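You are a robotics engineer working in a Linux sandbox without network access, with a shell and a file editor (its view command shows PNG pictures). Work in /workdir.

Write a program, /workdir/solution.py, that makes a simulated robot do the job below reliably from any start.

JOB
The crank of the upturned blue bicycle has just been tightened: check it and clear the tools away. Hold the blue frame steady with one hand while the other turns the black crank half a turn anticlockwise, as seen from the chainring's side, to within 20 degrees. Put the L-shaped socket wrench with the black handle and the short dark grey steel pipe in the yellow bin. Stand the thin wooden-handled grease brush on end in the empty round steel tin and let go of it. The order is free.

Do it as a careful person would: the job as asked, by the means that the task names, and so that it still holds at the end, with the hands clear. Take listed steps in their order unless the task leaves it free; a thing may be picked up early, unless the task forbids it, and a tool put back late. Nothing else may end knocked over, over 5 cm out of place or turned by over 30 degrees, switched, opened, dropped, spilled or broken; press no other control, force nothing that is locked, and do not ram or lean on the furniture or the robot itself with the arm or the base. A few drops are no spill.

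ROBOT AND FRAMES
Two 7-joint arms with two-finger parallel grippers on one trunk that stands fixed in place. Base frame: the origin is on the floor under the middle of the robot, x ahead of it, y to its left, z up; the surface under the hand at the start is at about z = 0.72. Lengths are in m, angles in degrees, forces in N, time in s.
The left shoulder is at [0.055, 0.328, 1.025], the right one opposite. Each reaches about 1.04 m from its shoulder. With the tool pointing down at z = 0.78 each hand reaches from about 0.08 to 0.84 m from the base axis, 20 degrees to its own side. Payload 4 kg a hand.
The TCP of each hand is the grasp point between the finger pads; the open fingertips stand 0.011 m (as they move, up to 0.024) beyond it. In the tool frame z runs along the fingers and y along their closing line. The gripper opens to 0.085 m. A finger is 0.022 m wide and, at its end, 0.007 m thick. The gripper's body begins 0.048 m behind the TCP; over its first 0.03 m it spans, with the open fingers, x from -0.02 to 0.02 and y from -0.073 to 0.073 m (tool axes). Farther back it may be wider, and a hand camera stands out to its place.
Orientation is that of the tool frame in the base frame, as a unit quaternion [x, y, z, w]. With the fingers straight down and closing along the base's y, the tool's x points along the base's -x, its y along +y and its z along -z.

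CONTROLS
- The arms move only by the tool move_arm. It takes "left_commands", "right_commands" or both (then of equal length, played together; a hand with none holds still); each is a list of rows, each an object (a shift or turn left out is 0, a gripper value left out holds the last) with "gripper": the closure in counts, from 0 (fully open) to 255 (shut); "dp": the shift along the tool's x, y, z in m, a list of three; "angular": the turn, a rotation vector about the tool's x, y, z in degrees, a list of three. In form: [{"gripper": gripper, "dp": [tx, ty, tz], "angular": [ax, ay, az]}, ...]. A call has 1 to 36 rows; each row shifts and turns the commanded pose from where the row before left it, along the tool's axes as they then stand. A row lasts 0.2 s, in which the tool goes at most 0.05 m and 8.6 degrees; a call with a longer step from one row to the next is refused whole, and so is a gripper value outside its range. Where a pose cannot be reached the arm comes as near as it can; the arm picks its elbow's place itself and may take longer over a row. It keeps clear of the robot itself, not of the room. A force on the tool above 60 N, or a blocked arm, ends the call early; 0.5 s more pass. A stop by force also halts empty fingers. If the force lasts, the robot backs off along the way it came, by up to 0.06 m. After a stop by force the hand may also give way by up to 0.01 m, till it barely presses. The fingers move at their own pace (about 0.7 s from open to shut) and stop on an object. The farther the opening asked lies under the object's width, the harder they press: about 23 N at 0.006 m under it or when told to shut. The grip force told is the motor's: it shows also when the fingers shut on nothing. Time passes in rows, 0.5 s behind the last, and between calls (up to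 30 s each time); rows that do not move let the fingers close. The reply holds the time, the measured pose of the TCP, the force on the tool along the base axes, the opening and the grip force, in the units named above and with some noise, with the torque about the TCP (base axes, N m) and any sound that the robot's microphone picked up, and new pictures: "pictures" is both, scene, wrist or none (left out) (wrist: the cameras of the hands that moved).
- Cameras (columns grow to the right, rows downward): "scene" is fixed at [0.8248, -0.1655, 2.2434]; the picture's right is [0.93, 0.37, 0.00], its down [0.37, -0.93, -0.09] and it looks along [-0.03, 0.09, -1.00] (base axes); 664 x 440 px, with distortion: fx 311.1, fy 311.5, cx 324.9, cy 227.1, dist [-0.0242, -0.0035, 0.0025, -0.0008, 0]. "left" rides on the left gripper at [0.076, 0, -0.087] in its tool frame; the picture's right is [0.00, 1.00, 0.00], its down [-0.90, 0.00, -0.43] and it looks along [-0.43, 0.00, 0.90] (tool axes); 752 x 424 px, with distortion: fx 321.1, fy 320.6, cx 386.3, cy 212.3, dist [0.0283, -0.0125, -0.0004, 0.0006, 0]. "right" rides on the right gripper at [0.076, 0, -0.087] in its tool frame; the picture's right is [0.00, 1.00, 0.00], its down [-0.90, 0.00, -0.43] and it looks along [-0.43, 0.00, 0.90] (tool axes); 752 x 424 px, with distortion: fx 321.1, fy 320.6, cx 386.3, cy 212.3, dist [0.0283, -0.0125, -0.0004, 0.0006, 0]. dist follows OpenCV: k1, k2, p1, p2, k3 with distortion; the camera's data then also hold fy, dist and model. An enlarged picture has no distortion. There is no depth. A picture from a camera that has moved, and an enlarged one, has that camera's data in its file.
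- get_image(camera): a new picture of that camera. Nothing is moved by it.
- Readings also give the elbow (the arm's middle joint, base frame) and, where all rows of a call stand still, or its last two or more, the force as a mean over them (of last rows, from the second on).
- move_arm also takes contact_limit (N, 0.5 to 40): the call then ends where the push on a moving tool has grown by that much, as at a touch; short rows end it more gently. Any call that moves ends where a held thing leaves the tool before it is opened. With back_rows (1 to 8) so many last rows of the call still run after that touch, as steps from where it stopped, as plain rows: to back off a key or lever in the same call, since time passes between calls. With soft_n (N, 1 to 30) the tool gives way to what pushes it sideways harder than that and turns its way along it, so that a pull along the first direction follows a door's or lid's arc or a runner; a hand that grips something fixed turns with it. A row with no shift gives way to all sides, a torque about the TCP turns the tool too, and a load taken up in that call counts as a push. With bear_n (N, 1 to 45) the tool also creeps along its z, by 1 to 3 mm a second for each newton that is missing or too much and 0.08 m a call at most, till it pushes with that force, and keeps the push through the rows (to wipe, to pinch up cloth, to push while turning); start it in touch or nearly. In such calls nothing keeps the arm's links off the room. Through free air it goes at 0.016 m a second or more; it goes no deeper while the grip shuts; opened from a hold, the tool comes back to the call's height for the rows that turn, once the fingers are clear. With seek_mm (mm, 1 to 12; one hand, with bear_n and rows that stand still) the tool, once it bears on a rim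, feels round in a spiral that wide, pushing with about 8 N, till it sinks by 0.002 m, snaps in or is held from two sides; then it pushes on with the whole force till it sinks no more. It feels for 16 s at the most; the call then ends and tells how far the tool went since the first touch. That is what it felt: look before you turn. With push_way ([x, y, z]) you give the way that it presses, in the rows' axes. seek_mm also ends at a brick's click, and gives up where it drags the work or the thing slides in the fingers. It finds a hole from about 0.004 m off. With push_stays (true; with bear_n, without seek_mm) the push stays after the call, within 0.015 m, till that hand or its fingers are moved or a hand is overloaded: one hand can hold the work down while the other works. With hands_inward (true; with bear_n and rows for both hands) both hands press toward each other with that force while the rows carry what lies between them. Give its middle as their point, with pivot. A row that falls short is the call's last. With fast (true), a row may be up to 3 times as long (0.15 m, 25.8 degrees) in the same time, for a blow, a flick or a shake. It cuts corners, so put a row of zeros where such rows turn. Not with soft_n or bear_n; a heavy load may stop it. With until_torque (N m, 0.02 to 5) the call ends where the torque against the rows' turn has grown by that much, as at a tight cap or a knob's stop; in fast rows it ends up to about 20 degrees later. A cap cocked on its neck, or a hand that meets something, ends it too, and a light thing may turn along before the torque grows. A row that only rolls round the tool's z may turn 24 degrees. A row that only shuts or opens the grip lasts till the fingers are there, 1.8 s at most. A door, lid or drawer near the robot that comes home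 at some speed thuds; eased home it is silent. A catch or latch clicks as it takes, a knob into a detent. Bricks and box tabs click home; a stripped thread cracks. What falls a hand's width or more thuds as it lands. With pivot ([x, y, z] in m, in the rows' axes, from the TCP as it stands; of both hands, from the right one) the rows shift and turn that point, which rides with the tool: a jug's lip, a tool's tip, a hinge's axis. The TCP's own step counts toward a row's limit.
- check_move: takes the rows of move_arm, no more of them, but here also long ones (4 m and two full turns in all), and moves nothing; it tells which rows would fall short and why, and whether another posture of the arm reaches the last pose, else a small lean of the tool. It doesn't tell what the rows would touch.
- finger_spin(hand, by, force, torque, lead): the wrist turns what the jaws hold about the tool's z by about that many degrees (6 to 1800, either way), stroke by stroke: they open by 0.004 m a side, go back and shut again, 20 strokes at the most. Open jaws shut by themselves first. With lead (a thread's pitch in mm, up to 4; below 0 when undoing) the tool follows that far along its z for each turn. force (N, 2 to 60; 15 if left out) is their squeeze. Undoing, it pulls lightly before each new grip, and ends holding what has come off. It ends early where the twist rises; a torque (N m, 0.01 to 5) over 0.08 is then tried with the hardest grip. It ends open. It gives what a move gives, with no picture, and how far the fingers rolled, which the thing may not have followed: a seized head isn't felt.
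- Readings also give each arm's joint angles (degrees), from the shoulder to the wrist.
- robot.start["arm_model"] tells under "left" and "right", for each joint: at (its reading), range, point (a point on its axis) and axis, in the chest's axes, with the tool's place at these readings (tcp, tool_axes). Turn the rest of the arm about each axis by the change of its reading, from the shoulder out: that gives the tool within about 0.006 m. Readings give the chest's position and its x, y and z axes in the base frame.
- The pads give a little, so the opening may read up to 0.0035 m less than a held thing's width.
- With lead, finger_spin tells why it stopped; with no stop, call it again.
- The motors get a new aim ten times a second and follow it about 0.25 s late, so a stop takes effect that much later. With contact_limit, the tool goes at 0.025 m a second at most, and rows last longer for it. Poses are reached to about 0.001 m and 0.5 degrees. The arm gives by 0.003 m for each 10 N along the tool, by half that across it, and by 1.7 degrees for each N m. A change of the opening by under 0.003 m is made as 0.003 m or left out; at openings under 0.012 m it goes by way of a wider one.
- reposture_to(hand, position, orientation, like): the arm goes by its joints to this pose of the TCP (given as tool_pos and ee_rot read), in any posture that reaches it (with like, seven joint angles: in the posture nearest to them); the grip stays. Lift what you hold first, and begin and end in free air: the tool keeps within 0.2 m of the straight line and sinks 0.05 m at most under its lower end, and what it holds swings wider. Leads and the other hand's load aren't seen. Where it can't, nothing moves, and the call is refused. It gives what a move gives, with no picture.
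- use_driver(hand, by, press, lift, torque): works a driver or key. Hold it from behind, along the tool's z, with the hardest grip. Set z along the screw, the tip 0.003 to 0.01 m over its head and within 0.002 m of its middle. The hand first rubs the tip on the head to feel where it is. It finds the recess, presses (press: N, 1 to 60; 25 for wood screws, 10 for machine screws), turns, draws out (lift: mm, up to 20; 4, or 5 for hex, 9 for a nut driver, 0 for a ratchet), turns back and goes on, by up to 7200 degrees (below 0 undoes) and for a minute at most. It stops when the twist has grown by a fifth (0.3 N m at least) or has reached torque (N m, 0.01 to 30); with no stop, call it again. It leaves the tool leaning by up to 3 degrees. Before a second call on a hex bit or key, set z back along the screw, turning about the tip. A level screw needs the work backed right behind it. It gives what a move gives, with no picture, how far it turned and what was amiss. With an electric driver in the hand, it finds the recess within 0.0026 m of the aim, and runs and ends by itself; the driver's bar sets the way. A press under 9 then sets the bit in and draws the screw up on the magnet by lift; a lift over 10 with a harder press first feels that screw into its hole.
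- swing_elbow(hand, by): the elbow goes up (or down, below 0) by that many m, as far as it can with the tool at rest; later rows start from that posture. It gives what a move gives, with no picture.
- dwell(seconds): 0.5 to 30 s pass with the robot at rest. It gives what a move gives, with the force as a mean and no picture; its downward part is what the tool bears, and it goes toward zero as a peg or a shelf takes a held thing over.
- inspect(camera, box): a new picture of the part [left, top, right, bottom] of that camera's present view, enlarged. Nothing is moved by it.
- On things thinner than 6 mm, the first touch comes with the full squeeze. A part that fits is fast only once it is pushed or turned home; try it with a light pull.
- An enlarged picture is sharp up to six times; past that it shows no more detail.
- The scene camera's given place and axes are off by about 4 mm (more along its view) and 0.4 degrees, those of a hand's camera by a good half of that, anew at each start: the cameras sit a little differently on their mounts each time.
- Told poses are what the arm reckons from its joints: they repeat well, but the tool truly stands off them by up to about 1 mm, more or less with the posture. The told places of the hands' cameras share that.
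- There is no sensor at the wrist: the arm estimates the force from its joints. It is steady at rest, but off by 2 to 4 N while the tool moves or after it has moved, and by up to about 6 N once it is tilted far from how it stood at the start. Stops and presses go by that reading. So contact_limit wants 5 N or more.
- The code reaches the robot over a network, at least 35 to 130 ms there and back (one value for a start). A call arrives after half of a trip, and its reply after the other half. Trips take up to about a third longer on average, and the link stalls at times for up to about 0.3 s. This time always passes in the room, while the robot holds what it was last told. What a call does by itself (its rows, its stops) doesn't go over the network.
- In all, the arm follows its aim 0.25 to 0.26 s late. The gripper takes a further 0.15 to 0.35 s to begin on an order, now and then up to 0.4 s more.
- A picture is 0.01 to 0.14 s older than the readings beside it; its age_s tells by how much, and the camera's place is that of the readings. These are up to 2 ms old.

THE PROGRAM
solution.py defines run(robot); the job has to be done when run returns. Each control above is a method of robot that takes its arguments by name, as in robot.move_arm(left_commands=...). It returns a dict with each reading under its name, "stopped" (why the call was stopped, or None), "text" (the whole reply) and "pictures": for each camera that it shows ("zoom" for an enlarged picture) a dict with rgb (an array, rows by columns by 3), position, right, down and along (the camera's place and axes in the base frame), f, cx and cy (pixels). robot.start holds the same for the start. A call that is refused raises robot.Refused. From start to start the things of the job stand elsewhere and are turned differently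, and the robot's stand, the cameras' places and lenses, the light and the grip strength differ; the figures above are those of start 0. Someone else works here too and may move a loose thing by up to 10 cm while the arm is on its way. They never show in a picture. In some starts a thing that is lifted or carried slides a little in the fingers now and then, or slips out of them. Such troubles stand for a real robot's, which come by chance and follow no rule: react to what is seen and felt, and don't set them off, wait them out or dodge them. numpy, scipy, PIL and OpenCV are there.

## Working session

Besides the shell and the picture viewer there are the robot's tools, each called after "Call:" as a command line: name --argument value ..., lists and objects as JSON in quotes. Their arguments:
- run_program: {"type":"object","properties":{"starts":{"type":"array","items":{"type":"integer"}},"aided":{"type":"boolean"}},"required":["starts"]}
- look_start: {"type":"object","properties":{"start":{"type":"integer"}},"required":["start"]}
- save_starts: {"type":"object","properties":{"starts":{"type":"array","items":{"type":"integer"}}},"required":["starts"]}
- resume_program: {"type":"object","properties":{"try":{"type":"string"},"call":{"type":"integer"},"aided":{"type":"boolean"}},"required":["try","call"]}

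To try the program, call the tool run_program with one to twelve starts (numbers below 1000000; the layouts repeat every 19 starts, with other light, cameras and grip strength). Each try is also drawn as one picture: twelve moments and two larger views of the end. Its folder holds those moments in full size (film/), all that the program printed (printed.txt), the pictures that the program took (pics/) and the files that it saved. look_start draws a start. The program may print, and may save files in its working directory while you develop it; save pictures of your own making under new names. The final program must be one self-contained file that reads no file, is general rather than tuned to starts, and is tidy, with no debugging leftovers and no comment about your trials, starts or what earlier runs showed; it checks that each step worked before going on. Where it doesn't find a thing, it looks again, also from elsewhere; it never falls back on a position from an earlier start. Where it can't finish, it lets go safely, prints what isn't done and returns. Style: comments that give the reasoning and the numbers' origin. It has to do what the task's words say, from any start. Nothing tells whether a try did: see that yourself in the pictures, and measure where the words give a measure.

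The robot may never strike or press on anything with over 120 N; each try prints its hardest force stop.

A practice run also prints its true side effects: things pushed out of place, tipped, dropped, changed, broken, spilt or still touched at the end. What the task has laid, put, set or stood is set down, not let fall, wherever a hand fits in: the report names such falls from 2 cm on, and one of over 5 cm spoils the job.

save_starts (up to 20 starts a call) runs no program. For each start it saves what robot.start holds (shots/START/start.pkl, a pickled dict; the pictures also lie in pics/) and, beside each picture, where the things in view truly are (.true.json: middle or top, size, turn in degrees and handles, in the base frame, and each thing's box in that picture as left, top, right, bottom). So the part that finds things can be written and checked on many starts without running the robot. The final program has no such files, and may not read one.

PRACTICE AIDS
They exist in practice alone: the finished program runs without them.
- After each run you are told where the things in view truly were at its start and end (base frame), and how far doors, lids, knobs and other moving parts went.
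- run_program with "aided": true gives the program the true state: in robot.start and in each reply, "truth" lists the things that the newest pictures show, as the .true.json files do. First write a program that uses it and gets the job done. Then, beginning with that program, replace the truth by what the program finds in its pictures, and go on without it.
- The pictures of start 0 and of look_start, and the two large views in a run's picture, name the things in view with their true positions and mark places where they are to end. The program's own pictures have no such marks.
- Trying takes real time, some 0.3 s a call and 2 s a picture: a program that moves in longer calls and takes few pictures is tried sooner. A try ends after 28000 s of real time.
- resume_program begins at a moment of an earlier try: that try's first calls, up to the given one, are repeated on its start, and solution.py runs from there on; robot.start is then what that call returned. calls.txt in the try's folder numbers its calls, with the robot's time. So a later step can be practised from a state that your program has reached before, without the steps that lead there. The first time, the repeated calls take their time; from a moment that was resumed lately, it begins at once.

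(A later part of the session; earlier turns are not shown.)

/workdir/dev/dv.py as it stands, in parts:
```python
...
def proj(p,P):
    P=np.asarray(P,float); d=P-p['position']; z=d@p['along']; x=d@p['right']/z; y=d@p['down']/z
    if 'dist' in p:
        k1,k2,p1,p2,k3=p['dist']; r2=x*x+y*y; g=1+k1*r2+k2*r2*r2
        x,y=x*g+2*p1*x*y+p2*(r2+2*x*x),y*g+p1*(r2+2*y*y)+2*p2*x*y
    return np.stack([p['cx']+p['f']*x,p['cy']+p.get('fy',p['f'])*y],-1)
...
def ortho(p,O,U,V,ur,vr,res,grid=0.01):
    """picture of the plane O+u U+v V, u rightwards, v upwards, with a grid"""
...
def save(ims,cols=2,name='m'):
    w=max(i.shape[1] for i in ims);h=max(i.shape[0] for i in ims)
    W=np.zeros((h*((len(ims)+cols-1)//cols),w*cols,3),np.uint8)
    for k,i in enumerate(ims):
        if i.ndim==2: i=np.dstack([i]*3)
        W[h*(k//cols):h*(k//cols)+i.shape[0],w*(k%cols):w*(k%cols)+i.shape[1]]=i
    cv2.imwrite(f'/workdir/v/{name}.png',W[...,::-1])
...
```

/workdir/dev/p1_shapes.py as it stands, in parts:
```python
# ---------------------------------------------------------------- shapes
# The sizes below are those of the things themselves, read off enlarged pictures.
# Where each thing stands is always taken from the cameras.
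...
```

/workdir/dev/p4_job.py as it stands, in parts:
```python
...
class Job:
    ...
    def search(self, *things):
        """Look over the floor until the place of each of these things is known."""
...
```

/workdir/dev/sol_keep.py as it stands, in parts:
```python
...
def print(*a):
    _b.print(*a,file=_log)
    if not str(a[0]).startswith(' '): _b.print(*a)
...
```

View /workdir/v/m.png

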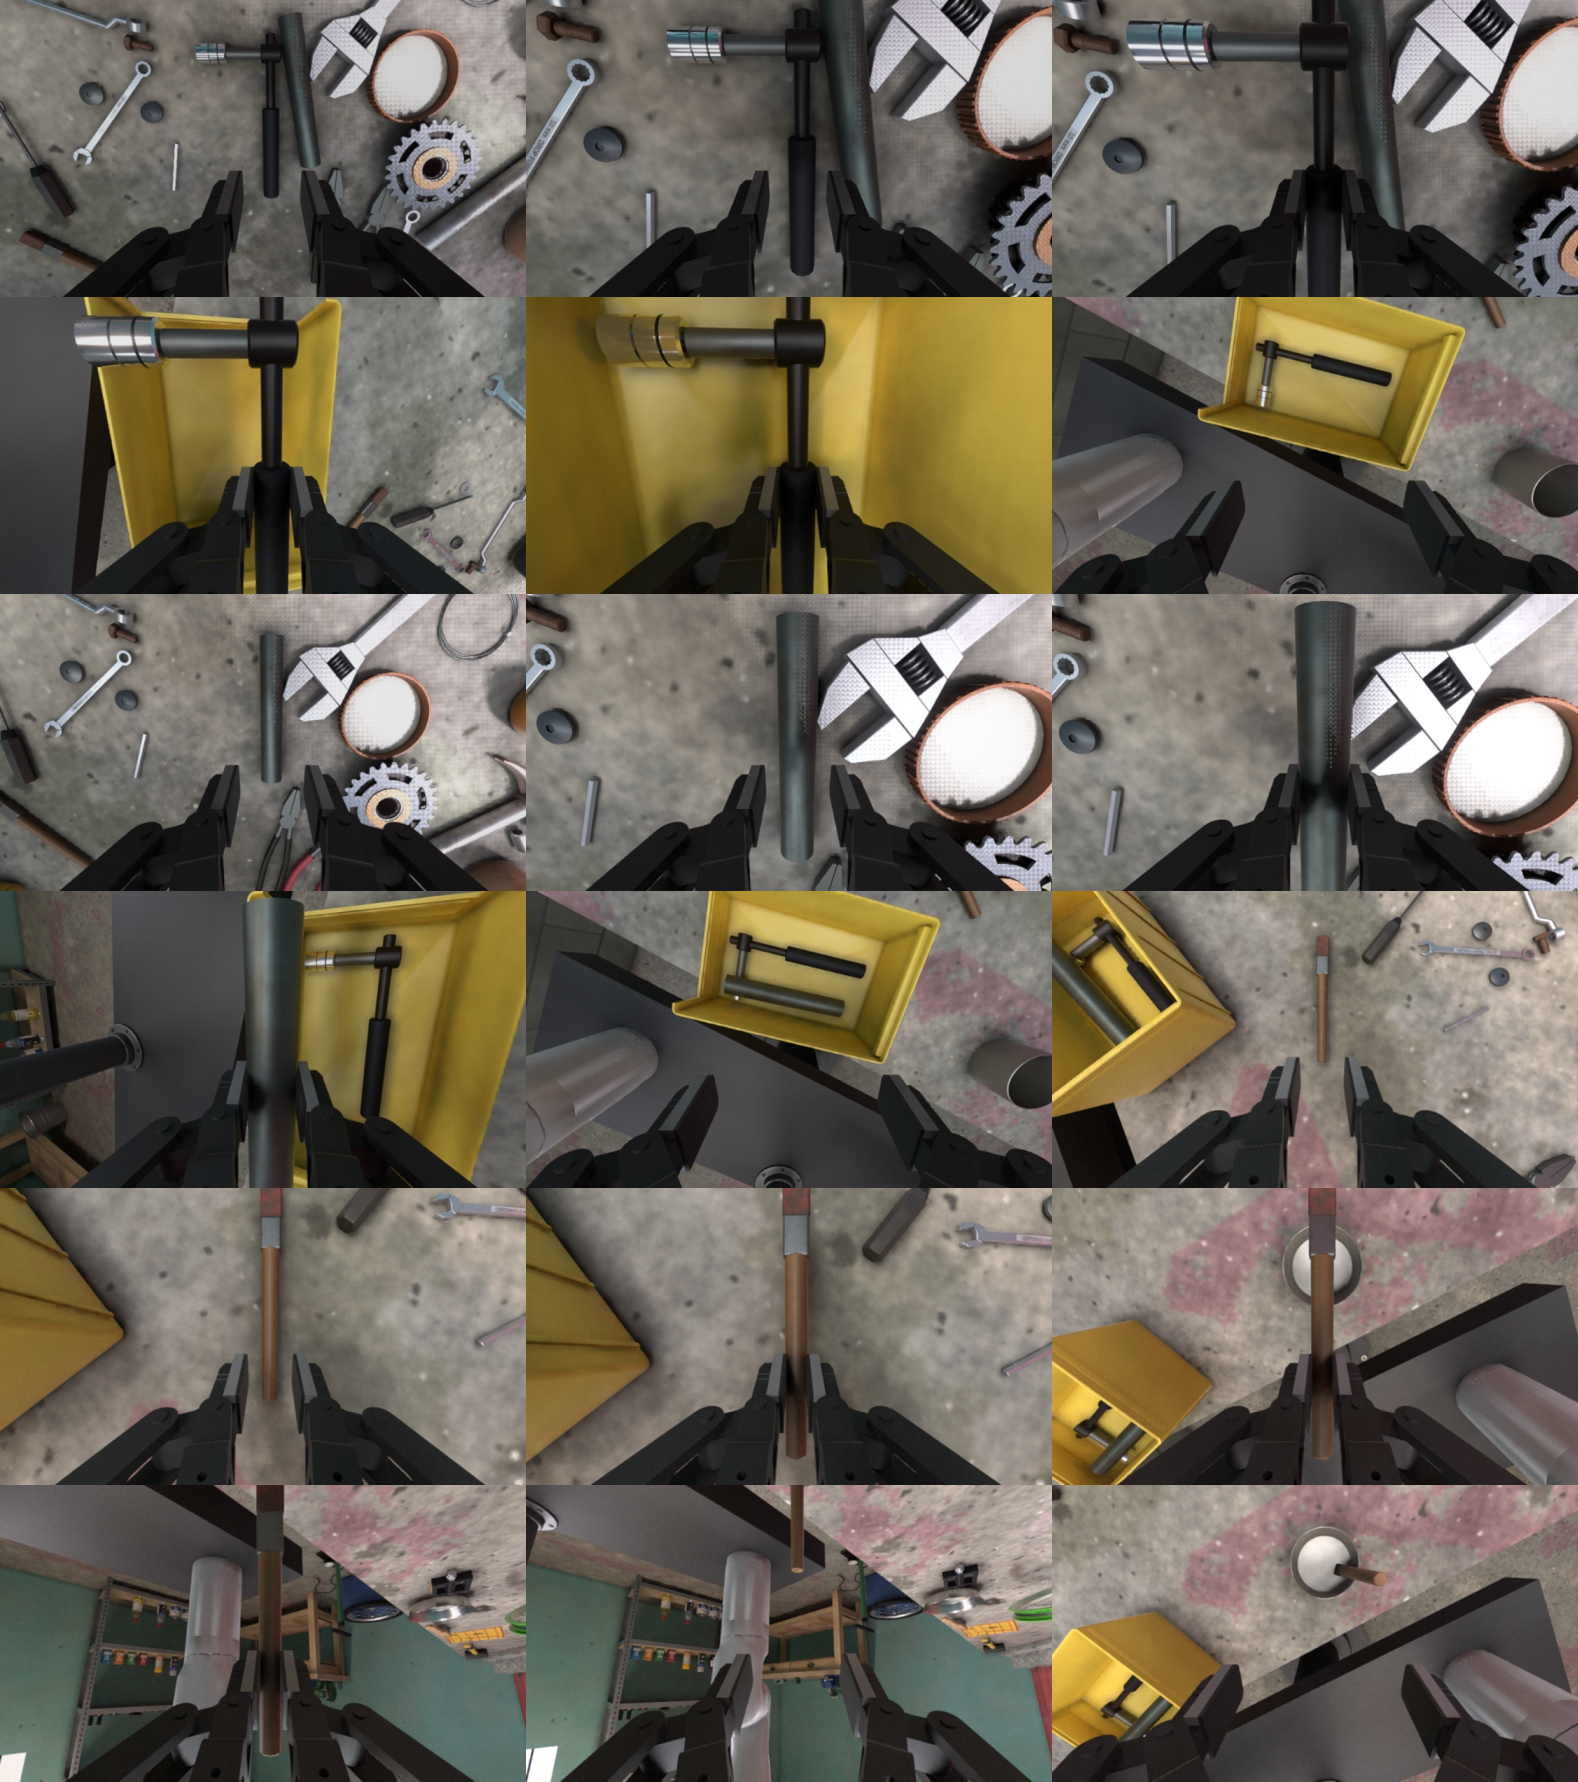

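```bash
cd /workdir/runs; for d in 007_* 008_* 010_*; do echo == $d; grep -h "HOLD\|Trying" $d/log.txt | cut -c1-130; done | head -190
```

```text
== 007_start1
== 007_start6
== 007_start8
== 008_start0
   HOLD socket wrench off [ 0.6 -2.7  1.3] z [0.741, 0.803] expected [np.float64(0.76), np.float64(0.781)]
   HOLD socket wrench off [-0.8 -2.3  2.1] z [0.858, 0.913] expected [np.float64(0.871), np.float64(0.897)]
   HOLD steel pipe off [0.2 1.1 0.3] z [0.76, 0.785] expected [np.float64(0.76), np.float64(0.785)]
   HOLD steel pipe off [ 1.3  2.  -0.6] z [0.876, 0.909] expected [np.float64(0.879), np.float64(0.904)]
   HOLD grease brush off [ 1.  -1.2 -0.2] z [0.759, 0.775] expected [np.float64(0.759), np.float64(0.776)]
   HOLD grease brush off [0.9 0.9 0.2] z [0.831, 0.996] expected [np.float64(0.829), np.float64(1.0)]
== 008_start10
   HOLD socket wrench off [ 0.3 -0.9 -3.2] z [0.731, 0.803] expected [np.float64(0.759), np.float64(0.781)]
   HOLD socket wrench off [-1.  -3.3 -4.4] z [0.843, 0.91] expected [np.float64(0.865), np.float64(0.897)]
   HOLD socket wrench off [-5.3 -0.2 11.9] z [0.856, 0.931] expected [np.float64(0.866), np.float64(0.898)]
   HOLD socket wrench off [-0.  -1.  -0.1] z [0.856, 0.927] expected [np.float64(0.876), np.float64(0.908)]
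   HOLD socket wrench off [ 0.3 -0.1 -0.3] z [0.856, 0.928] expected [np.float64(0.876), np.float64(0.908)]
   HOLD steel pipe off [-0.5  0.1  0. ] z [0.761, 0.786] expected [np.float64(0.76), np.float64(0.785)]
   HOLD steel pipe off [ 0.1 -1.2  0.2] z [0.76, 0.785] expected [np.float64(0.76), np.float64(0.785)]
   HOLD steel pipe off [-0.7 -0.7 -0.3] z [0.875, 0.909] expected [np.float64(0.879), np.float64(0.905)]
   HOLD grease brush off [ 0.6  0.7 -0.4] z [0.759, 0.775] expected [np.float64(0.759), np.float64(0.776)]
   HOLD grease brush off [-1.5 -0.1 -0.1] z [0.833, 0.999] expected [np.float64(0.829), np.float64(0.999)]
== 008_start2
   HOLD socket wrench off [0.4 0.5 0.4] z [0.759, 0.78] expected [np.float64(0.759), np.float64(0.78)]
   HOLD socket wrench off [1.7 1.4 0.7] z [0.859, 0.901] expected [np.float64(0.861), np.float64(0.899)]
   HOLD steel pipe off [ 0.4 -0.5  0.1] z [0.758, 0.783] expected [np.float64(0.758), np.float64(0.784)]
   HOLD steel pipe off [-1.3  1.3  0.2] z [0.873, 0.907] expected [np.float64(0.878), np.float64(0.903)]
   HOLD grease brush off [ 0.4  0.  -0.4] z [0.76, 0.775] expected [np.float64(0.759), np.float64(0.776)]
   HOLD grease brush off [-0.9  0.2 -0.1] z [0.832, 0.998] expected [np.float64(0.828), np.float64(0.999)]
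== 008_start3
   HOLD socket wrench off [ 0.2 -0.3  0.6] z [0.76, 0.781] expected [np.float64(0.76), np.float64(0.781)]
   HOLD socket wrench off [-0.1 -0.2  0.9] z [0.87, 0.897] expected [np.float64(0.87), np.float64(0.897)]
   HOLD steel pipe off [-0.   0.4  0.2] z [0.759, 0.784] expected [np.float64(0.759), np.float64(0.784)]
   HOLD steel pipe off [-0.  -0.4  0.5] z [0.875, 0.909] expected [np.float64(0.879), np.float64(0.904)]
   HOLD grease brush off [-0.2 -0.4 -0.2] z [0.758, 0.776] expected [np.float64(0.759), np.float64(0.776)]
   HOLD grease brush off [ 0.8 -0.9 -0.5] z [0.831, 0.997] expected [np.float64(0.829), np.float64(1.0)]
== 008_start4
   HOLD socket wrench off [-0.1 -0.4  0. ] z [0.76, 0.782] expected [np.float64(0.76), np.float64(0.782)]
   HOLD socket wrench off [0.5 0.4 0.4] z [0.871, 0.898] expected [np.float64(0.871), np.float64(0.897)]
   HOLD steel pipe off [ 0.5  0.2 -0.2] z [0.759, 0.785] expected [np.float64(0.76), np.float64(0.785)]
   HOLD steel pipe off [ 0.9 -0.2 -0.2] z [0.874, 0.908] expected [np.float64(0.878), np.float64(0.904)]
   HOLD grease brush off [-0.2  0.3  0.2] z [0.759, 0.775] expected [np.float64(0.758), np.float64(0.775)]
   HOLD grease brush off [-0.9  0.1 -0.8] z [0.832, 0.998] expected [np.float64(0.829), np.float64(0.999)]
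== 008_start5
Trying again: the left hand did not get to its place (out of reach).
   HOLD socket wrench off [ 0.1 -0.5 -0.1] z [0.76, 0.782] expected [np.float64(0.76), np.float64(0.782)]
   HOLD socket wrench off [ 0.1 -0.6  0.1] z [0.871, 0.898] expected [np.float64(0.87), np.float64(0.898)]
   HOLD steel pipe off [ 0.4 -0.  -0.2] z [0.759, 0.785] expected [np.float64(0.76), np.float64(0.785)]
   HOLD steel pipe off [ 1.2 -1.4 -0.6] z [0.875, 0.908] expected [np.float64(0.878), np.float64(0.904)]
   HOLD grease brush off [ 0.   0.2 -0.8] z [0.759, 0.775] expected [np.float64(0.759), np.float64(0.776)]
   HOLD grease brush off [-0.5 -0.5 -0.4] z [0.832, 0.997] expected [np.float64(0.829), np.float64(0.999)]
== 008_start7
   HOLD socket wrench off [ 0.4 -0.4  0.3] z [0.759, 0.78] expected [np.float64(0.759), np.float64(0.78)]
   HOLD socket wrench off [-0.4 -1.  -0.6] z [0.869, 0.896] expected [np.float64(0.87), np.float64(0.897)]
   HOLD steel pipe off [0.7 0.2 0.3] z [0.759, 0.784] expected [np.float64(0.759), np.float64(0.784)]
   HOLD steel pipe off [0.7 0.2 0.3] z [0.875, 0.909] expected [np.float64(0.879), np.float64(0.904)]
   HOLD grease brush off [ 0.4  0.3 -0.5] z [0.758, 0.777] expected [np.float64(0.759), np.float64(0.776)]
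   HOLD grease brush off [ 0.5  0.4 -0.4] z [0.831, 0.997] expected [np.float64(0.829), np.float64(0.999)]
== 008_start9
   HOLD socket wrench off [-0.2 -0.3  0. ] z [0.76, 0.782] expected [np.float64(0.76), np.float64(0.782)]
   HOLD socket wrench off [-0.1  0.3 -0.1] z [0.869, 0.895] expected [np.float64(0.869), np.float64(0.895)]
   HOLD steel pipe off [0.4 0.  0.4] z [0.76, 0.785] expected [np.float64(0.76), np.float64(0.785)]
   HOLD steel pipe off [ 0.2  0.7 -0.1] z [0.875, 0.908] expected [np.float64(0.879), np.float64(0.905)]
   HOLD grease brush off [ 0.3 -1.  -0.3] z [0.759, 0.775] expected [np.float64(0.759), np.float64(0.776)]
   HOLD grease brush off [ 0.3  0.1 -0.5] z [0.832, 0.997] expected [np.float64(0.829), np.float64(0.999)]
== 010_start11
   HOLD socket wrench off [-0.6  0.  -0.4] z [0.76, 0.781] expected [np.float64(0.76), np.float64(0.781)]
   HOLD socket wrench off [ 0.1  0.1 -0. ] z [0.866, 0.9] expected [np.float64(0.867), np.float64(0.899)]
   HOLD steel pipe off [ 0.1 -0.1 -0.1] z [0.759, 0.784] expected [np.float64(0.76), np.float64(0.785)]
   HOLD steel pipe off [ 0.4 -0.1 -0.5] z [0.875, 0.908] expected [np.float64(0.88), np.float64(0.905)]
   HOLD grease brush off [-0.2 -0.2  0.1] z [0.76, 0.775] expected [np.float64(0.759), np.float64(0.776)]
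   HOLD grease brush off [-0.4  0.6 -0.5] z [0.832, 0.999] expected [np.float64(0.829), np.float64(1.001)]
== 010_start12
   HOLD socket wrench off [-0.2 -0.5  0.3] z [0.759, 0.782] expected [np.float64(0.76), np.float64(0.781)]
   HOLD socket wrench off [ 0.1 -0.5  0. ] z [0.866, 0.9] expected [np.float64(0.867), np.float64(0.899)]
   HOLD steel pipe off [ 0.3  0.1 -0.5] z [0.76, 0.785] expected [np.float64(0.76), np.float64(0.785)]
   HOLD steel pipe off [-0.5  0.4 -0.6] z [0.876, 0.909] expected [np.float64(0.88), np.float64(0.905)]
   HOLD grease brush off [-0.1  0.6 -0.4] z [0.759, 0.775] expected [np.float64(0.759), np.float64(0.776)]
   HOLD grease brush off [-0.2  0.7 -0.4] z [0.832, 0.999] expected [np.float64(0.829), np.float64(1.002)]
== 010_start13
   HOLD socket wrench off [-0.6 -0.4 -0.4] z [0.759, 0.781] expected [np.float64(0.76), np.float64(0.781)]
   HOLD socket wrench off [ 0.5 -0.1 -0.3] z [0.866, 0.899] expected [np.float64(0.866), np.float64(0.899)]
   HOLD steel pipe off [-0.3  0.  -0.4] z [0.76, 0.785] expected [np.float64(0.76), np.float64(0.785)]
   HOLD steel pipe off [ 0.7 -0.1 -0.3] z [0.875, 0.909] expected [np.float64(0.88), np.float64(0.905)]
   HOLD grease brush off [-0.2  0.3  0.1] z [0.758, 0.775] expected [np.float64(0.758), np.float64(0.775)]
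   HOLD grease brush off [ 0.   0.7 -0.1] z [0.833, 1.0] expected [np.float64(0.829), np.float64(1.002)]
== 010_start14
   HOLD socket wrench off [-0.7 -0.   0.2] z [0.759, 0.78] expected [np.float64(0.759), np.float64(0.78)]
   HOLD socket wrench off [-0.2 -0.9  0.3] z [0.866, 0.899] expected [np.float64(0.867), np.float64(0.899)]
   HOLD steel pipe off [ 0.7 -0.   0.2] z [0.76, 0.785] expected [np.float64(0.76), np.float64(0.785)]
   HOLD steel pipe off [ 1.  -0.  -0.5] z [0.876, 0.909] expected [np.float64(0.88), np.float64(0.905)]
   HOLD grease brush off [-0.  -0.8 -0.1] z [0.759, 0.775] expected [np.float64(0.758), np.float64(0.776)]
   HOLD grease brush off [ 1.2  1.  -0.3] z [0.832, 0.999] expected [np.float64(0.829), np.float64(1.002)]
== 010_start15
   HOLD socket wrench off [ 1.3 -1.2 -0.1] z [0.76, 0.781] expected [np.float64(0.759), np.float64(0.781)]
   HOLD socket wrench off [1.3 0.2 2.7] z [0.856, 0.902] expected [np.float64(0.852), np.float64(0.901)]
   HOLD steel pipe off [-0.9 -0.3  0.7] z [0.759, 0.784] expected [np.float64(0.758), np.float64(0.784)]
   HOLD steel pipe off [-0.6  2.6 -2.9] z [0.869, 0.909] expected [np.float64(0.88), np.float64(0.905)]
   HOLD grease brush off [ 0.5  0.1 -0.5] z [0.759, 0.775] expected [np.float64(0.759), np.float64(0.776)]
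   HOLD grease brush off [-0.3  0.2 -1.1] z [0.831, 0.999] expected [np.float64(0.828), np.float64(1.001)]
== 010_start16
   HOLD socket wrench off [-0.1 -0.1  0.3] z [0.759, 0.781] expected [np.float64(0.759), np.float64(0.78)]
   HOLD socket wrench off [-0.8 -0.2  0.2] z [0.866, 0.9] expected [np.float64(0.867), np.float64(0.899)]
   HOLD steel pipe off [ 0.5 -0.6  0. ] z [0.759, 0.784] expected [np.float64(0.759), np.float64(0.785)]
   HOLD steel pipe off [ 0.6 -0.6 -0.1] z [0.875, 0.909] expected [np.float64(0.879), np.float64(0.904)]
   HOLD grease brush off [ 0.  -0.9  0.5] z [0.76, 0.776] expected [np.float64(0.759), np.float64(0.776)]
   HOLD grease brush off [ 0.5 -0.6  0.5] z [0.832, 0.999] expected [np.float64(0.829), np.float64(1.001)]
== 010_start17
   HOLD socket wrench off [-1.4 -0.8 -0.5] z [0.76, 0.781] expected [np.float64(0.76), np.float64(0.781)]
   HOLD socket wrench off [-0.3  0.9  1.2] z [0.869, 0.9] expected [np.float64(0.868), np.float64(0.901)]
   HOLD steel pipe off [-0.3 -0.1 -0.3] z [0.759, 0.784] expected [np.float64(0.759), np.float64(0.784)]
   HOLD steel pipe off [-0.1 -0.7  0.6] z [0.874, 0.908] expected [np.float64(0.878), np.float64(0.903)]
   HOLD grease brush off [-0.2 -0.9  0.1] z [0.759, 0.775] expected [np.float64(0.758), np.float64(0.775)]
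Trying again: the grease brush left the fingers.
   HOLD grease brush off [-0.3 -0.8 -0.2] z [0.759, 0.775] expected [np.float64(0.759), np.float64(0.776)]
   HOLD grease brush off [ 0.7  1.6 -1.8] z [0.83, 0.997] expected [np.float64(0.828), np.float64(1.001)]
== 010_start18
   HOLD socket wrench off [-0.3 -0.3 -0.3] z [0.76, 0.781] expected [np.float64(0.76), np.float64(0.781)]
   HOLD socket wrench off [-0.6 -0.7 -0.1] z [0.866, 0.899] expected [np.float64(0.866), np.float64(0.898)]
   HOLD steel pipe off [ 0.6 -0.1  0.2] z [0.759, 0.784] expected [np.float64(0.758), np.float64(0.784)]
   HOLD steel pipe off [-0.2  0.2 -0.7] z [0.875, 0.908] expected [np.float64(0.879), np.float64(0.904)]
   HOLD grease brush off [-0.  -0.7  0.4] z [0.759, 0.774] expected [np.float64(0.758), np.float64(0.775)]
   HOLD grease brush off [ 0.   0.6 -0.5] z [0.831, 0.999] expected [np.float64(0.828), np.float64(1.001)]grep: 007_start1/log.txt: No such file or directory
grep: 007_start6/log.txt: No such file or directory
grep: 007_start8/log.txt: No such file or directory
```

```bash
cd /workdir/runs; grep -n -B14 -A14 "Trying" 010_start17/log.txt | cut -c1-260; ls 007_start8 007_start6 | head -30; grep -n "Trying" 007_start*/printed.txt; grep -i "left the\|leaves\|slip" */calls.txt | head
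```

```text
115-   #105 t=248 repo r n=0 [0.363, 0.1438, 0.9698] q 49 43 -18 60 11 84 14 F [-2.0, 0.2, -1.2] o 0.0252 0.1 
116-   #106 t=252 repo r n=0 [0.4066, 0.0091, 0.9576] q 23 43 -35 70 14 86 74 F [-1.9, 0.1, -0.8] o 0.0252 0.1 
117-   #107 t=256 repo r n=0 [0.4497, -0.1259, 0.945] q -2 48 -51 74 21 90 137 F [-1.4, 0.5, -0.9] o 0.0252 0.0 
118-   #108 t=257 move r n=2 [0.4499, -0.1259, 0.9053] q -2 50 -50 78 23 85 136 F [-1.5, -0.6, 0.0] o 0.0252 0.0 
119-  view 23 watch<take | wrench [0.362, 0.297, 0.734] y-25 t90 | bin [0.372, 0.31, 0.782] y-116 t0 | pipe [0.397, 0.36, 0.736] y-25 t90 | brush [0.369, -0.13, 0.727] y-177 t0 | tin [0.559, -0.114, 0.757] y12 t0
120-   #110 t=258 move r n=3 [0.4294, -0.1267, 0.7889] q -2 58 -46 88 28 69 133 F [-1.9, 0.5, 0.8] o 0.0252 0.2 
121-  view 24 watch<take | wrench [0.362, 0.297, 0.734] y-25 t90 | bin [0.372, 0.31, 0.782] y-116 t0 | pipe [0.397, 0.36, 0.736] y-25 t90 | brush [0.369, -0.13, 0.727] y-177 t0 | tin [0.559, -0.114, 0.757] y12 t0
122-   #112 t=260 move r n=1 [0.4297, -0.127, 0.7896] q -2 58 -46 88 28 69 133 F [-2.2, 0.9, 2.1] o 0.0252 0.1 
123-   #113 t=262 move r n=2 cl [0.4123, -0.128, 0.7479] q -1 61 -44 92 30 62 131 F [-0.5, -1.5, 0.9] o 0.0252 0.1 
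124-   #114 t=263 move r n=1 [0.4124, -0.1281, 0.7481] q -1 61 -44 92 30 62 131 F [-0.3, -1.7, 0.7] o 0.0128 22.9 
125-   #115 t=265 move r n=4 [0.4122, -0.1278, 0.788] q -2 57 -46 91 28 67 132 F [-1.5, 0.7, -2.3] o 0.0128 22.8 
126-  view 25 take<clear_away | wrench [0.362, 0.297, 0.734] y-25 t90 | bin [0.372, 0.31, 0.782] y-116 t0 | pipe [0.397, 0.36, 0.736] y-25 t90 | brush [0.369, -0.129, 0.767] y-178 t4 | tin [0.559, -0.114, 0.757] y12 t0
127-   HOLD grease brush off [-0.2 -0.9  0.1] z [0.759, 0.775] expected [np.float64(0.758), np.float64(0.775)]
128-   #117 t=266 move r n=5 [0.4506, -0.1262, 0.9055] q -3 50 -50 78 23 85 136 F [-1.7, -0.1, -1.5] o 0.0 17.5 stopped in row 5 (right hand): the held thing left the tool; the commanded pose is now the measured one ('heard', 'thud')
129:Trying again: the grease brush left the fingers.
130-   #118 t=268 move r n=1 [0.4509, -0.1262, 0.9059] q -2 50 -50 77 23 85 136 F [-1.0, 0.1, -0.9] o 0.0848 0.0 
131-   #119 t=270 move r n=1 [0.4497, -0.126, 0.9444] q -3 48 -51 74 21 90 136 F [-0.6, -0.5, -0.3] o 0.0848 0.1 
132-   #120 t=273 repo r n=0 [0.4309, -0.1308, 0.9869] q 6 32 -36 81 16 85 85 F [-1.4, -0.5, 0.2] o 0.0848 0.0 
133-   #121 t=277 repo r n=0 [0.4105, -0.1346, 1.0292] q 17 18 -20 90 10 78 32 F [-0.9, -0.7, 0.4] o 0.0848 0.0 
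134-   #122 t=280 repo r n=0 [0.3902, -0.1393, 1.0711] q 26 4 -7 98 4 69 -22 F [-0.1, -1.6, -1.2] o 0.0848 0.1 
135-  view 26 look_down<locate | wrench [0.362, 0.297, 0.734] y-25 t90 | bin [0.372, 0.31, 0.782] y-116 t0 | pipe [0.397, 0.36, 0.736] y-25 t90 | brush [0.424, -0.21, 0.727] y-155 t177 | tin [0.559, -0.114, 0.757] y12 t0
136-  plan grease brush place_in_tin right 1.07 [[0.927, -0.0, 0.375], [0.023, 0.0, 0.032]]
137-   #124 t=282 move r n=1 [0.3904, -0.1393, 1.0711] q 26 4 -7 98 4 69 -22 F [-0.2, -1.8, -1.2] o 0.0248 0.1 
138-   #125 t=286 repo r n=0 [0.4235, -0.1526, 1.0294] q 33 19 14 87 -8 82 -64 F [-3.0, 1.4, 0.9] o 0.0248 0.2 
139-   #126 t=288 repo r n=0 [0.4557, -0.1663, 0.9865] q 40 34 35 78 -18 91 -108 F [-1.3, 0.6, 0.8] o 0.0248 0.1 
140-   #127 t=291 repo r n=0 [0.4882, -0.1807, 0.944] q 46 49 56 71 -29 98 -149 F [-1.5, -1.1, 0.0] o 0.0248 0.1 
141-   #128 t=293 move r n=2 [0.4887, -0.1799, 0.9057] q 47 52 55 75 -30 93 -148 F [-0.3, 0.2, 0.0] o 0.0248 0.1 
142-  view 27 watch<take | wrench [0.362, 0.297, 0.734] y-25 t90 | bin [0.372, 0.31, 0.782] y-116 t0 | pipe [0.397, 0.36, 0.736] y-25 t90 | brush [0.424, -0.21, 0.727] y-155 t177 | tin [0.559, -0.114, 0.757] y12 t0
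143-   #130 t=295 move r n=3 [0.4698, -0.1884, 0.7894] q 47 60 52 85 -36 78 -144 F [-1.5, -0.4, 1.8] o 0.0248 0.0 
007_start6:
calls.txt
film
film.png
pics
printed.txt
solution.py
v001.pkl
v002.pkl
v003.pkl
v004.pkl
v005.pkl
v006.pkl
v007.pkl
v008.pkl
v009.pkl
v010.pkl
v011.pkl
v012.pkl
v013.pkl
v014.pkl
v015.pkl
v016.pkl
v017.pkl
v018.pkl
v019.pkl
v020.pkl
v021.pkl
v022.pkl
v023.pkl
007_start6/printed.txt:113:Trying again: the grease brush lies 0.060 m and 5 degrees off the plan.
007_start6/printed.txt:125:Trying again: the grease brush lies 0.031 m and 2 degrees off the plan.
007_start6/printed.txt:141:Trying again: the grease brush left the fingers.
007_start6/printed.txt:164:Trying again: the grease brush left the fingers.
007_start6/printed.txt:182:Trying again: the grease brush left the fingers.
007_start8/printed.txt:146:Trying again: the grease brush left the fingers.
007_start8/printed.txt:166:Trying again: the grease brush left the fingers.
```

```bash
cd /workdir/dev; cat > ds.py <<'E'
import glob,pickle,numpy as np,re
def files(pat='*'):
    fs=sorted(glob.glob('/workdir/runs/00[78]_start*/v*.pkl')+glob.glob('/workdir/runs/0[1-9][0-9]_start*/v*.pkl'))
    return [f for f in fs if re.search(pat,f)] if pat!='*' else fs
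def load(f):
    v=pickle.load(open(f,'rb')); v['id']=f.split('/')[-2]+'/'+f[-7:-4]; return v
E
python3 - <<'E'
from dv import *; import ds,collections
fs=ds.files(); print(len(fs))
c=collections.Counter()
rows=collections.defaultdict(list)
for f in fs:
    v=ds.load(f); c[v['tag']]+=1
    p=v['pic']; im=p['rgb']
    def col(P):
        u=proj(p,P)
        if (P-p['position'])@p['along']<=0 or not(3<u[0]<748 and 3<u[1]<230): return None
        return im[int(u[1])-1:int(u[1])+2,int(u[0])-1:int(u[0])+2].reshape(-1,3).mean(0)
    if v['tag'].startswith('look_down') or v['tag'].startswith('watch<take'):
        med=np.median(im[:230].reshape(-1,3),0)
        t=v['truth'].get('grease brush')
        if t and t['centre'][2]<0.735:
            y=np.radians(t['yaw']); d=np.array([np.cos(y),np.sin(y),0])
            cs=[col(np.array(t['centre'])+s*d) for s in (-0.03,0.043,0.07)]
            if all(x is not None for x in cs): rows[v['id'].split('/')[0]].append((v['id'][-3:],med,*cs))
print(c)
for k,r in rows.items():
    for x in r[:2]: print(k,x[0],*[a.round().astype(int) for a in x[1:]])
print(v['truth']['open tin'])
E
```

```text
631
Counter({'watch<take': 137, 'read_crank<turn_crank': 76, 'take<clear_away': 64, 'watch<carry': 63, 'look_down<clear_away': 57, 'carry<lay_in_bin': 41, 'find_bike<run': 38, 'lay_in_bin<clear_away': 38, 'stand_in_tin<clear_away': 38, 'hold_frame<turn_crank': 19, 'look_down<search': 19, 'carry<stand_in_tin': 19, 'look_down<stand_in_tin': 16, 'look_down<locate': 6})
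007_start1 008 [131 120 106] [87 65 46] [104 101  99] [90 58 51]
007_start1 023 [117 105  98] [98 72 56] [129 128 127] [85 59 52]
007_start6 032 [171 143 125] [139 103  79] [93 83 79] [115  71  60]
007_start6 036 [155 132 113] [125  89  64] [116 112 106] [108  69  57]
007_start8 008 [139 130 118] [100  75  55] [92 96 94] [97 71 64]
007_start8 026 [141 121 108] [130  94  70] [142 136 128] [101  69  59]
008_start0 008 [168 162 146] [154 121  89] [154 159 157] [137  97  84]
008_start0 023 [162 155 146] [105  77  52] [165 170 169] [131  89  80]
008_start10 008 [137 130 117] [62 46 32] [84 87 88] [93 59 51]
008_start10 035 [136 123 118] [121  94  72] [ 95  98 101] [89 61 57]
008_start2 008 [168 151 129] [114  81  55] [187 183 169] [128  85  70]
008_start2 023 [150 138 116] [112  76  48] [169 167 154] [118  81  66]
008_start3 008 [137 130 121] [90 69 52] [140 143 145] [107  74  68]
008_start3 023 [153 134 126] [127 101  83] [159 159 159] [99 75 68]
008_start4 008 [140 130 117] [123  94  74] [134 135 138] [102  69  62]
008_start4 023 [143 134 125] [134 105  86] [158 159 160] [107  73  65]
008_start5 008 [158 150 141] [119  91  70] [156 158 162] [116  80  73]
008_start5 024 [152 144 139] [140 112  93] [123 127 131] [119  81  75]
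008_start7 008 [173 167 152] [149 116  93] [161 170 173] [135  92  82]
008_start7 023 [165 146 136] [143 110  85] [175 173 166] [118  77  66]
008_start9 023 [145 128 111] [138 102  74] [110 106  99] [111  70  58]
008_start9 024 [126 112  97] [111  86  67] [96 92 86] [108  66  55]
010_start11 008 [160 148 137] [117  88  65] [138 135 136] [133  83  74]
010_start11 023 [146 135 121] [133 102  82] [129 132 135] [96 74 66]
010_start12 008 [146 134 114] [122  93  69] [127 126 119] [107  72  60]
010_start12 023 [122 109  98] [123  92  70] [134 131 127] [102  67  59]
010_start13 008 [149 137 120] [102  72  48] [109 107 101] [111  75  64]
010_start13 015 [143 124 100] [111  77  51] [130 127 119] [101  68  57]
010_start14 008 [139 122 102] [110  76  55] [122 118 112] [112  70  58]
010_start14 023 [123 106  93] [100  69  46] [137 133 124] [105  69  57]
010_start15 008 [161 130 106] [107  67  44] [142 123 114] [111  68  55]
010_start15 023 [161 130 111] [131  82  56] [157 136 126] [125  68  55]
010_start16 008 [133 125 111] [73 56 40] [84 85 85] [87 57 50]
010_start16 023 [119 108 102] [91 67 47] [92 92 94] [76 54 48]
010_start17 008 [128 118 108] [102  76  59] [100 100  98] [88 57 51]
010_start17 023 [163 153 153] [146 118 101] [179 185 193] [106  81  78]
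010_start18 008 [167 150 133] [144 106  79] [179 174 168] [130  86  72]
010_start18 015 [145 124  71] [117  83  57] [130 128 127] [121  79  69]
{'name': 'open tin', 'centre': [0.526, -0.146, 0.757], 'size': [0.084, 0.084, 0.075], 'yaw': 102.0, 'tilt': 0, 'foot_top_z': [0.72, 0.795]}
```

```bash
cd /workdir/dev; python3 - <<'E'
from dv import *; import ds
ims=[]
for f in ds.files('v008'):
    v=ds.load(f); ims.append(cv2.resize(v['pic']['rgb'][:300],None,fx=0.7,fy=0.7,interpolation=cv2.INTER_AREA))
save(ims,3)
E
```

```text
(no output)
```

View /workdir/v/m.png

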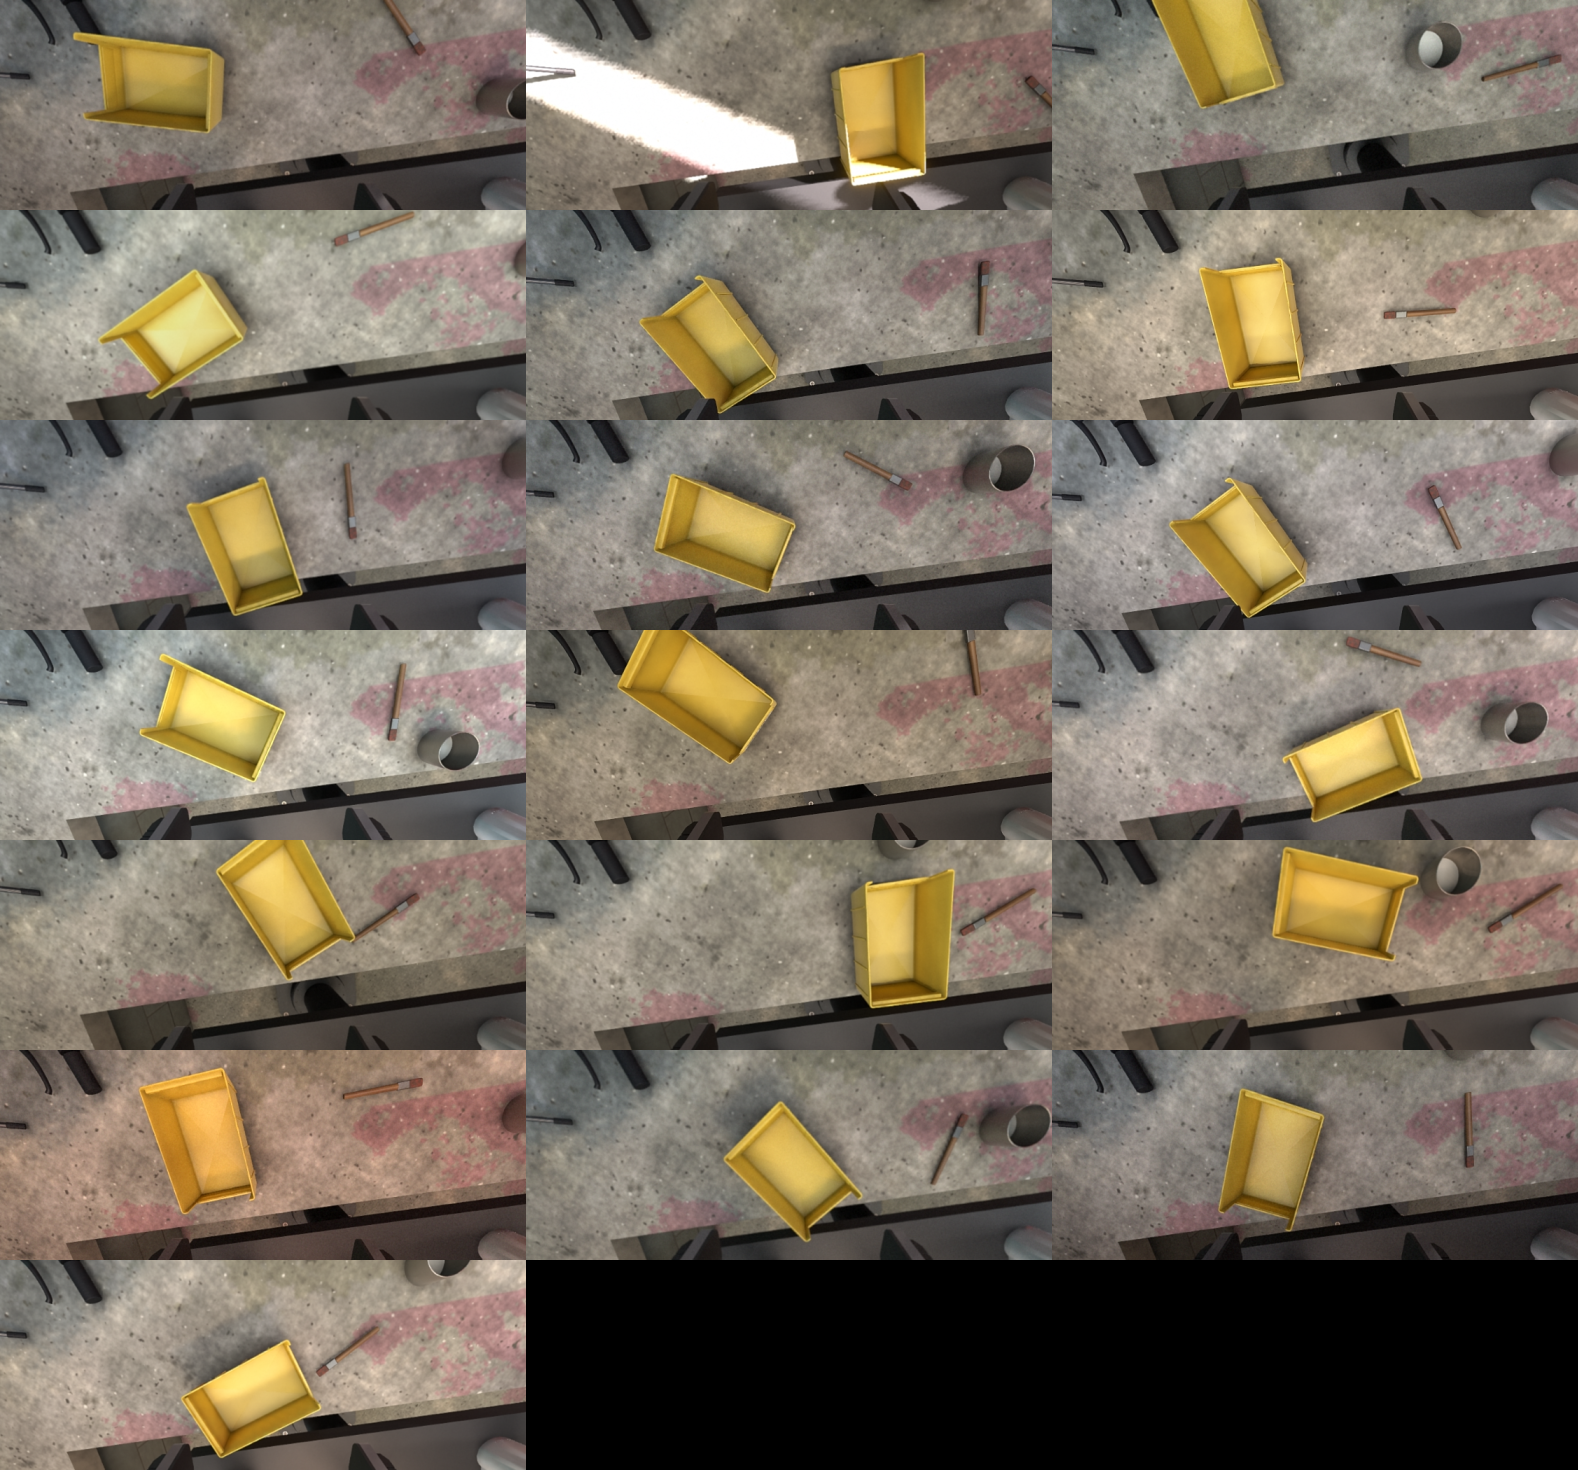

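Call:
save_starts --starts '[19,20,21,22,23,24,25,26,27,28,29,30,31,32,33,34,35,36,37,38]'

```text
shots/19: start.pkl, pics/000_scene.true.json, pics/000_right.true.json, pics/000_left.true.json
shots/20: start.pkl, pics/000_scene.true.json, pics/000_right.true.json, pics/000_left.true.json
shots/21: start.pkl, pics/000_scene.true.json, pics/000_right.true.json, pics/000_left.true.json
shots/22: start.pkl, pics/000_scene.true.json, pics/000_right.true.json, pics/000_left.true.json
shots/23: start.pkl, pics/000_scene.true.json, pics/000_right.true.json, pics/000_left.true.json
shots/24: start.pkl, pics/000_scene.true.json, pics/000_right.true.json, pics/000_left.true.json
shots/25: start.pkl, pics/000_scene.true.json, pics/000_right.true.json, pics/000_left.true.json
shots/26: start.pkl, pics/000_scene.true.json, pics/000_right.true.json, pics/000_left.true.json
shots/27: start.pkl, pics/000_scene.true.json, pics/000_right.true.json, pics/000_left.true.json
shots/28: start.pkl, pics/000_scene.true.json, pics/000_right.true.json, pics/000_left.true.json
shots/29: start.pkl, pics/000_scene.true.json, pics/000_right.true.json, pics/000_left.true.json
shots/30: start.pkl, pics/000_scene.true.json, pics/000_right.true.json, pics/000_left.true.json
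shots/31: start.pkl, pics/000_scene.true.json, pics/000_right.true.json, pics/000_left.true.json
shots/32: start.pkl, pics/000_scene.true.json, pics/000_right.true.json, pics/000_left.true.json
shots/33: start.pkl, pics/000_scene.true.json, pics/000_right.true.json, pics/000_left.true.json
shots/34: start.pkl, pics/000_scene.true.json, pics/000_right.true.json, pics/000_left.true.json
shots/35: start.pkl, pics/000_scene.true.json, pics/000_right.true.json, pics/000_left.true.json
shots/36: start.pkl, pics/000_scene.true.json, pics/000_right.true.json, pics/000_left.true.json
shots/37: start.pkl, pics/000_scene.true.json, pics/000_right.true.json, pics/000_left.true.json
shots/38: start.pkl, pics/000_scene.true.json, pics/000_right.true.json, pics/000_left.true.json
```

Call:
save_starts --starts '[39,40,41,42,43,44,45,46,47,48,49,50,51,52,53,54,55,56,57,58]'

```text
shots/39: start.pkl, pics/000_scene.true.json, pics/000_right.true.json, pics/000_left.true.json
shots/40: start.pkl, pics/000_scene.true.json, pics/000_right.true.json, pics/000_left.true.json
shots/41: start.pkl, pics/000_scene.true.json, pics/000_right.true.json, pics/000_left.true.json
shots/42: start.pkl, pics/000_scene.true.json, pics/000_right.true.json, pics/000_left.true.json
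shots/43: start.pkl, pics/000_scene.true.json, pics/000_right.true.json, pics/000_left.true.json
shots/44: start.pkl, pics/000_scene.true.json, pics/000_right.true.json, pics/000_left.true.json
shots/45: start.pkl, pics/000_scene.true.json, pics/000_right.true.json, pics/000_left.true.json
shots/46: start.pkl, pics/000_scene.true.json, pics/000_right.true.json, pics/000_left.true.json
shots/47: start.pkl, pics/000_scene.true.json, pics/000_right.true.json, pics/000_left.true.json
shots/48: start.pkl, pics/000_scene.true.json, pics/000_right.true.json, pics/000_left.true.json
shots/49: start.pkl, pics/000_scene.true.json, pics/000_right.true.json, pics/000_left.true.json
shots/50: start.pkl, pics/000_scene.true.json, pics/000_right.true.json, pics/000_left.true.json
shots/51: start.pkl, pics/000_scene.true.json, pics/000_right.true.json, pics/000_left.true.json
shots/52: start.pkl, pics/000_scene.true.json, pics/000_right.true.json, pics/000_left.true.json
shots/53: start.pkl, pics/000_scene.true.json, pics/000_right.true.json, pics/000_left.true.json
shots/54: start.pkl, pics/000_scene.true.json, pics/000_right.true.json, pics/000_left.true.json
shots/55: start.pkl, pics/000_scene.true.json, pics/000_right.true.json, pics/000_left.true.json
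shots/56: start.pkl, pics/000_scene.true.json, pics/000_right.true.json, pics/000_left.true.json
shots/57: start.pkl, pics/000_scene.true.json, pics/000_right.true.json, pics/000_left.true.json
shots/58: start.pkl, pics/000_scene.true.json, pics/000_right.true.json, pics/000_left.true.json
```

Call:
save_starts --starts '[59,60,61,62,63,64,65,66,67,68,69,70,71,72,73,74,75,76,77,78]'

```text
shots/59: start.pkl, pics/000_scene.true.json, pics/000_right.true.json, pics/000_left.true.json
shots/60: start.pkl, pics/000_scene.true.json, pics/000_right.true.json, pics/000_left.true.json
shots/61: start.pkl, pics/000_scene.true.json, pics/000_right.true.json, pics/000_left.true.json
shots/62: start.pkl, pics/000_scene.true.json, pics/000_right.true.json, pics/000_left.true.json
shots/63: start.pkl, pics/000_scene.true.json, pics/000_right.true.json, pics/000_left.true.json
shots/64: start.pkl, pics/000_scene.true.json, pics/000_right.true.json, pics/000_left.true.json
shots/65: start.pkl, pics/000_scene.true.json, pics/000_right.true.json, pics/000_left.true.json
shots/66: start.pkl, pics/000_scene.true.json, pics/000_right.true.json, pics/000_left.true.json
shots/67: start.pkl, pics/000_scene.true.json, pics/000_right.true.json, pics/000_left.true.json
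shots/68: start.pkl, pics/000_scene.true.json, pics/000_right.true.json, pics/000_left.true.json
shots/69: start.pkl, pics/000_scene.true.json, pics/000_right.true.json, pics/000_left.true.json
shots/70: start.pkl, pics/000_scene.true.json, pics/000_right.true.json, pics/000_left.true.json
shots/71: start.pkl, pics/000_scene.true.json, pics/000_right.true.json, pics/000_left.true.json
shots/72: start.pkl, pics/000_scene.true.json, pics/000_right.true.json, pics/000_left.true.json
shots/73: start.pkl, pics/000_scene.true.json, pics/000_right.true.json, pics/000_left.true.json
shots/74: start.pkl, pics/000_scene.true.json, pics/000_right.true.json, pics/000_left.true.json
shots/75: start.pkl, pics/000_scene.true.json, pics/000_right.true.json, pics/000_left.true.json
shots/76: start.pkl, pics/000_scene.true.json, pics/000_right.true.json, pics/000_left.true.json
shots/77: start.pkl, pics/000_scene.true.json, pics/000_right.true.json, pics/000_left.true.json
shots/78: start.pkl, pics/000_scene.true.json, pics/000_right.true.json, pics/000_left.true.json
```

Call:
save_starts --starts '[79,80,81,82,83,84,85,86,87,88,89,90,91,92,93,94,95,96,97,98]'

```text
shots/79: start.pkl, pics/000_scene.true.json, pics/000_right.true.json, pics/000_left.true.json
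shots/80: start.pkl, pics/000_scene.true.json, pics/000_right.true.json, pics/000_left.true.json
shots/81: start.pkl, pics/000_scene.true.json, pics/000_right.true.json, pics/000_left.true.json
shots/82: start.pkl, pics/000_scene.true.json, pics/000_right.true.json, pics/000_left.true.json
shots/83: start.pkl, pics/000_scene.true.json, pics/000_right.true.json, pics/000_left.true.json
shots/84: start.pkl, pics/000_scene.true.json, pics/000_right.true.json, pics/000_left.true.json
shots/85: start.pkl, pics/000_scene.true.json, pics/000_right.true.json, pics/000_left.true.json
shots/86: start.pkl, pics/000_scene.true.json, pics/000_right.true.json, pics/000_left.true.json
shots/87: start.pkl, pics/000_scene.true.json, pics/000_right.true.json, pics/000_left.true.json
shots/88: start.pkl, pics/000_scene.true.json, pics/000_right.true.json, pics/000_left.true.json
shots/89: start.pkl, pics/000_scene.true.json, pics/000_right.true.json, pics/000_left.true.json
shots/90: start.pkl, pics/000_scene.true.json, pics/000_right.true.json, pics/000_left.true.json
shots/91: start.pkl, pics/000_scene.true.json, pics/000_right.true.json, pics/000_left.true.json
shots/92: start.pkl, pics/000_scene.true.json, pics/000_right.true.json, pics/000_left.true.json
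shots/93: start.pkl, pics/000_scene.true.json, pics/000_right.true.json, pics/000_left.true.json
shots/94: start.pkl, pics/000_scene.true.json, pics/000_right.true.json, pics/000_left.true.json
shots/95: start.pkl, pics/000_scene.true.json, pics/000_right.true.json, pics/000_left.true.json
shots/96: start.pkl, pics/000_scene.true.json, pics/000_right.true.json, pics/000_left.true.json
shots/97: start.pkl, pics/000_scene.true.json, pics/000_right.true.json, pics/000_left.true.json
shots/98: start.pkl, pics/000_scene.true.json, pics/000_right.true.json, pics/000_left.true.json
```

```bash
cd /workdir/dev; python3 - <<'E'
from dv import *
ims=[];piv={}
for s in range(99):
    S=pickle.load(open(f'/workdir/shots/{s}/start.pkl','rb'))
    p=S['pictures']['scene']
    im=ortho(p,(0,0,0.72),(0,-1,0),(1,0,0),(-0.55,0.5),(0.15,1.1),0.0068,0)
    cv2.putText(im,str(s),(2,135),0,0.5,(255,255,0),1)
    ims.append(im)
    import json
    T=json.load(open(f'/workdir/shots/{s}/pics/000_scene.true.json'))
    T=T if isinstance(T,list) else T.get('things',T)
    for t in T:
        if t['name']=='crank': piv.setdefault(tuple(t['pivot']),[]).append(s)
save(ims,10); print(piv)
E
```

```text
{(0.96, 0.08, 1.283): [0, 1, 4, 5, 7, 9, 11, 13, 14, 15, 17, 18, 19, 20, 23, 24, 26, 28, 30, 32, 33, 34, 36, 37, 38, 39, 42, 43, 45, 47, 49, 51, 52, 53, 55, 56, 57, 58, 61, 62, 64, 66, 68, 70, 71, 72, 74, 75, 76, 77, 80, 81, 83, 85, 87, 89, 90, 91, 93, 94, 95, 96], (0.96, 0.03, 1.283): [2, 3, 6, 10, 16, 21, 22, 25, 29, 35, 40, 41, 44, 48, 54, 59, 60, 63, 67, 73, 78, 79, 82, 86, 92, 97, 98], (1.01, 0.03, 1.283): [8, 12, 27, 31, 46, 50, 65, 69, 84, 88]}
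```

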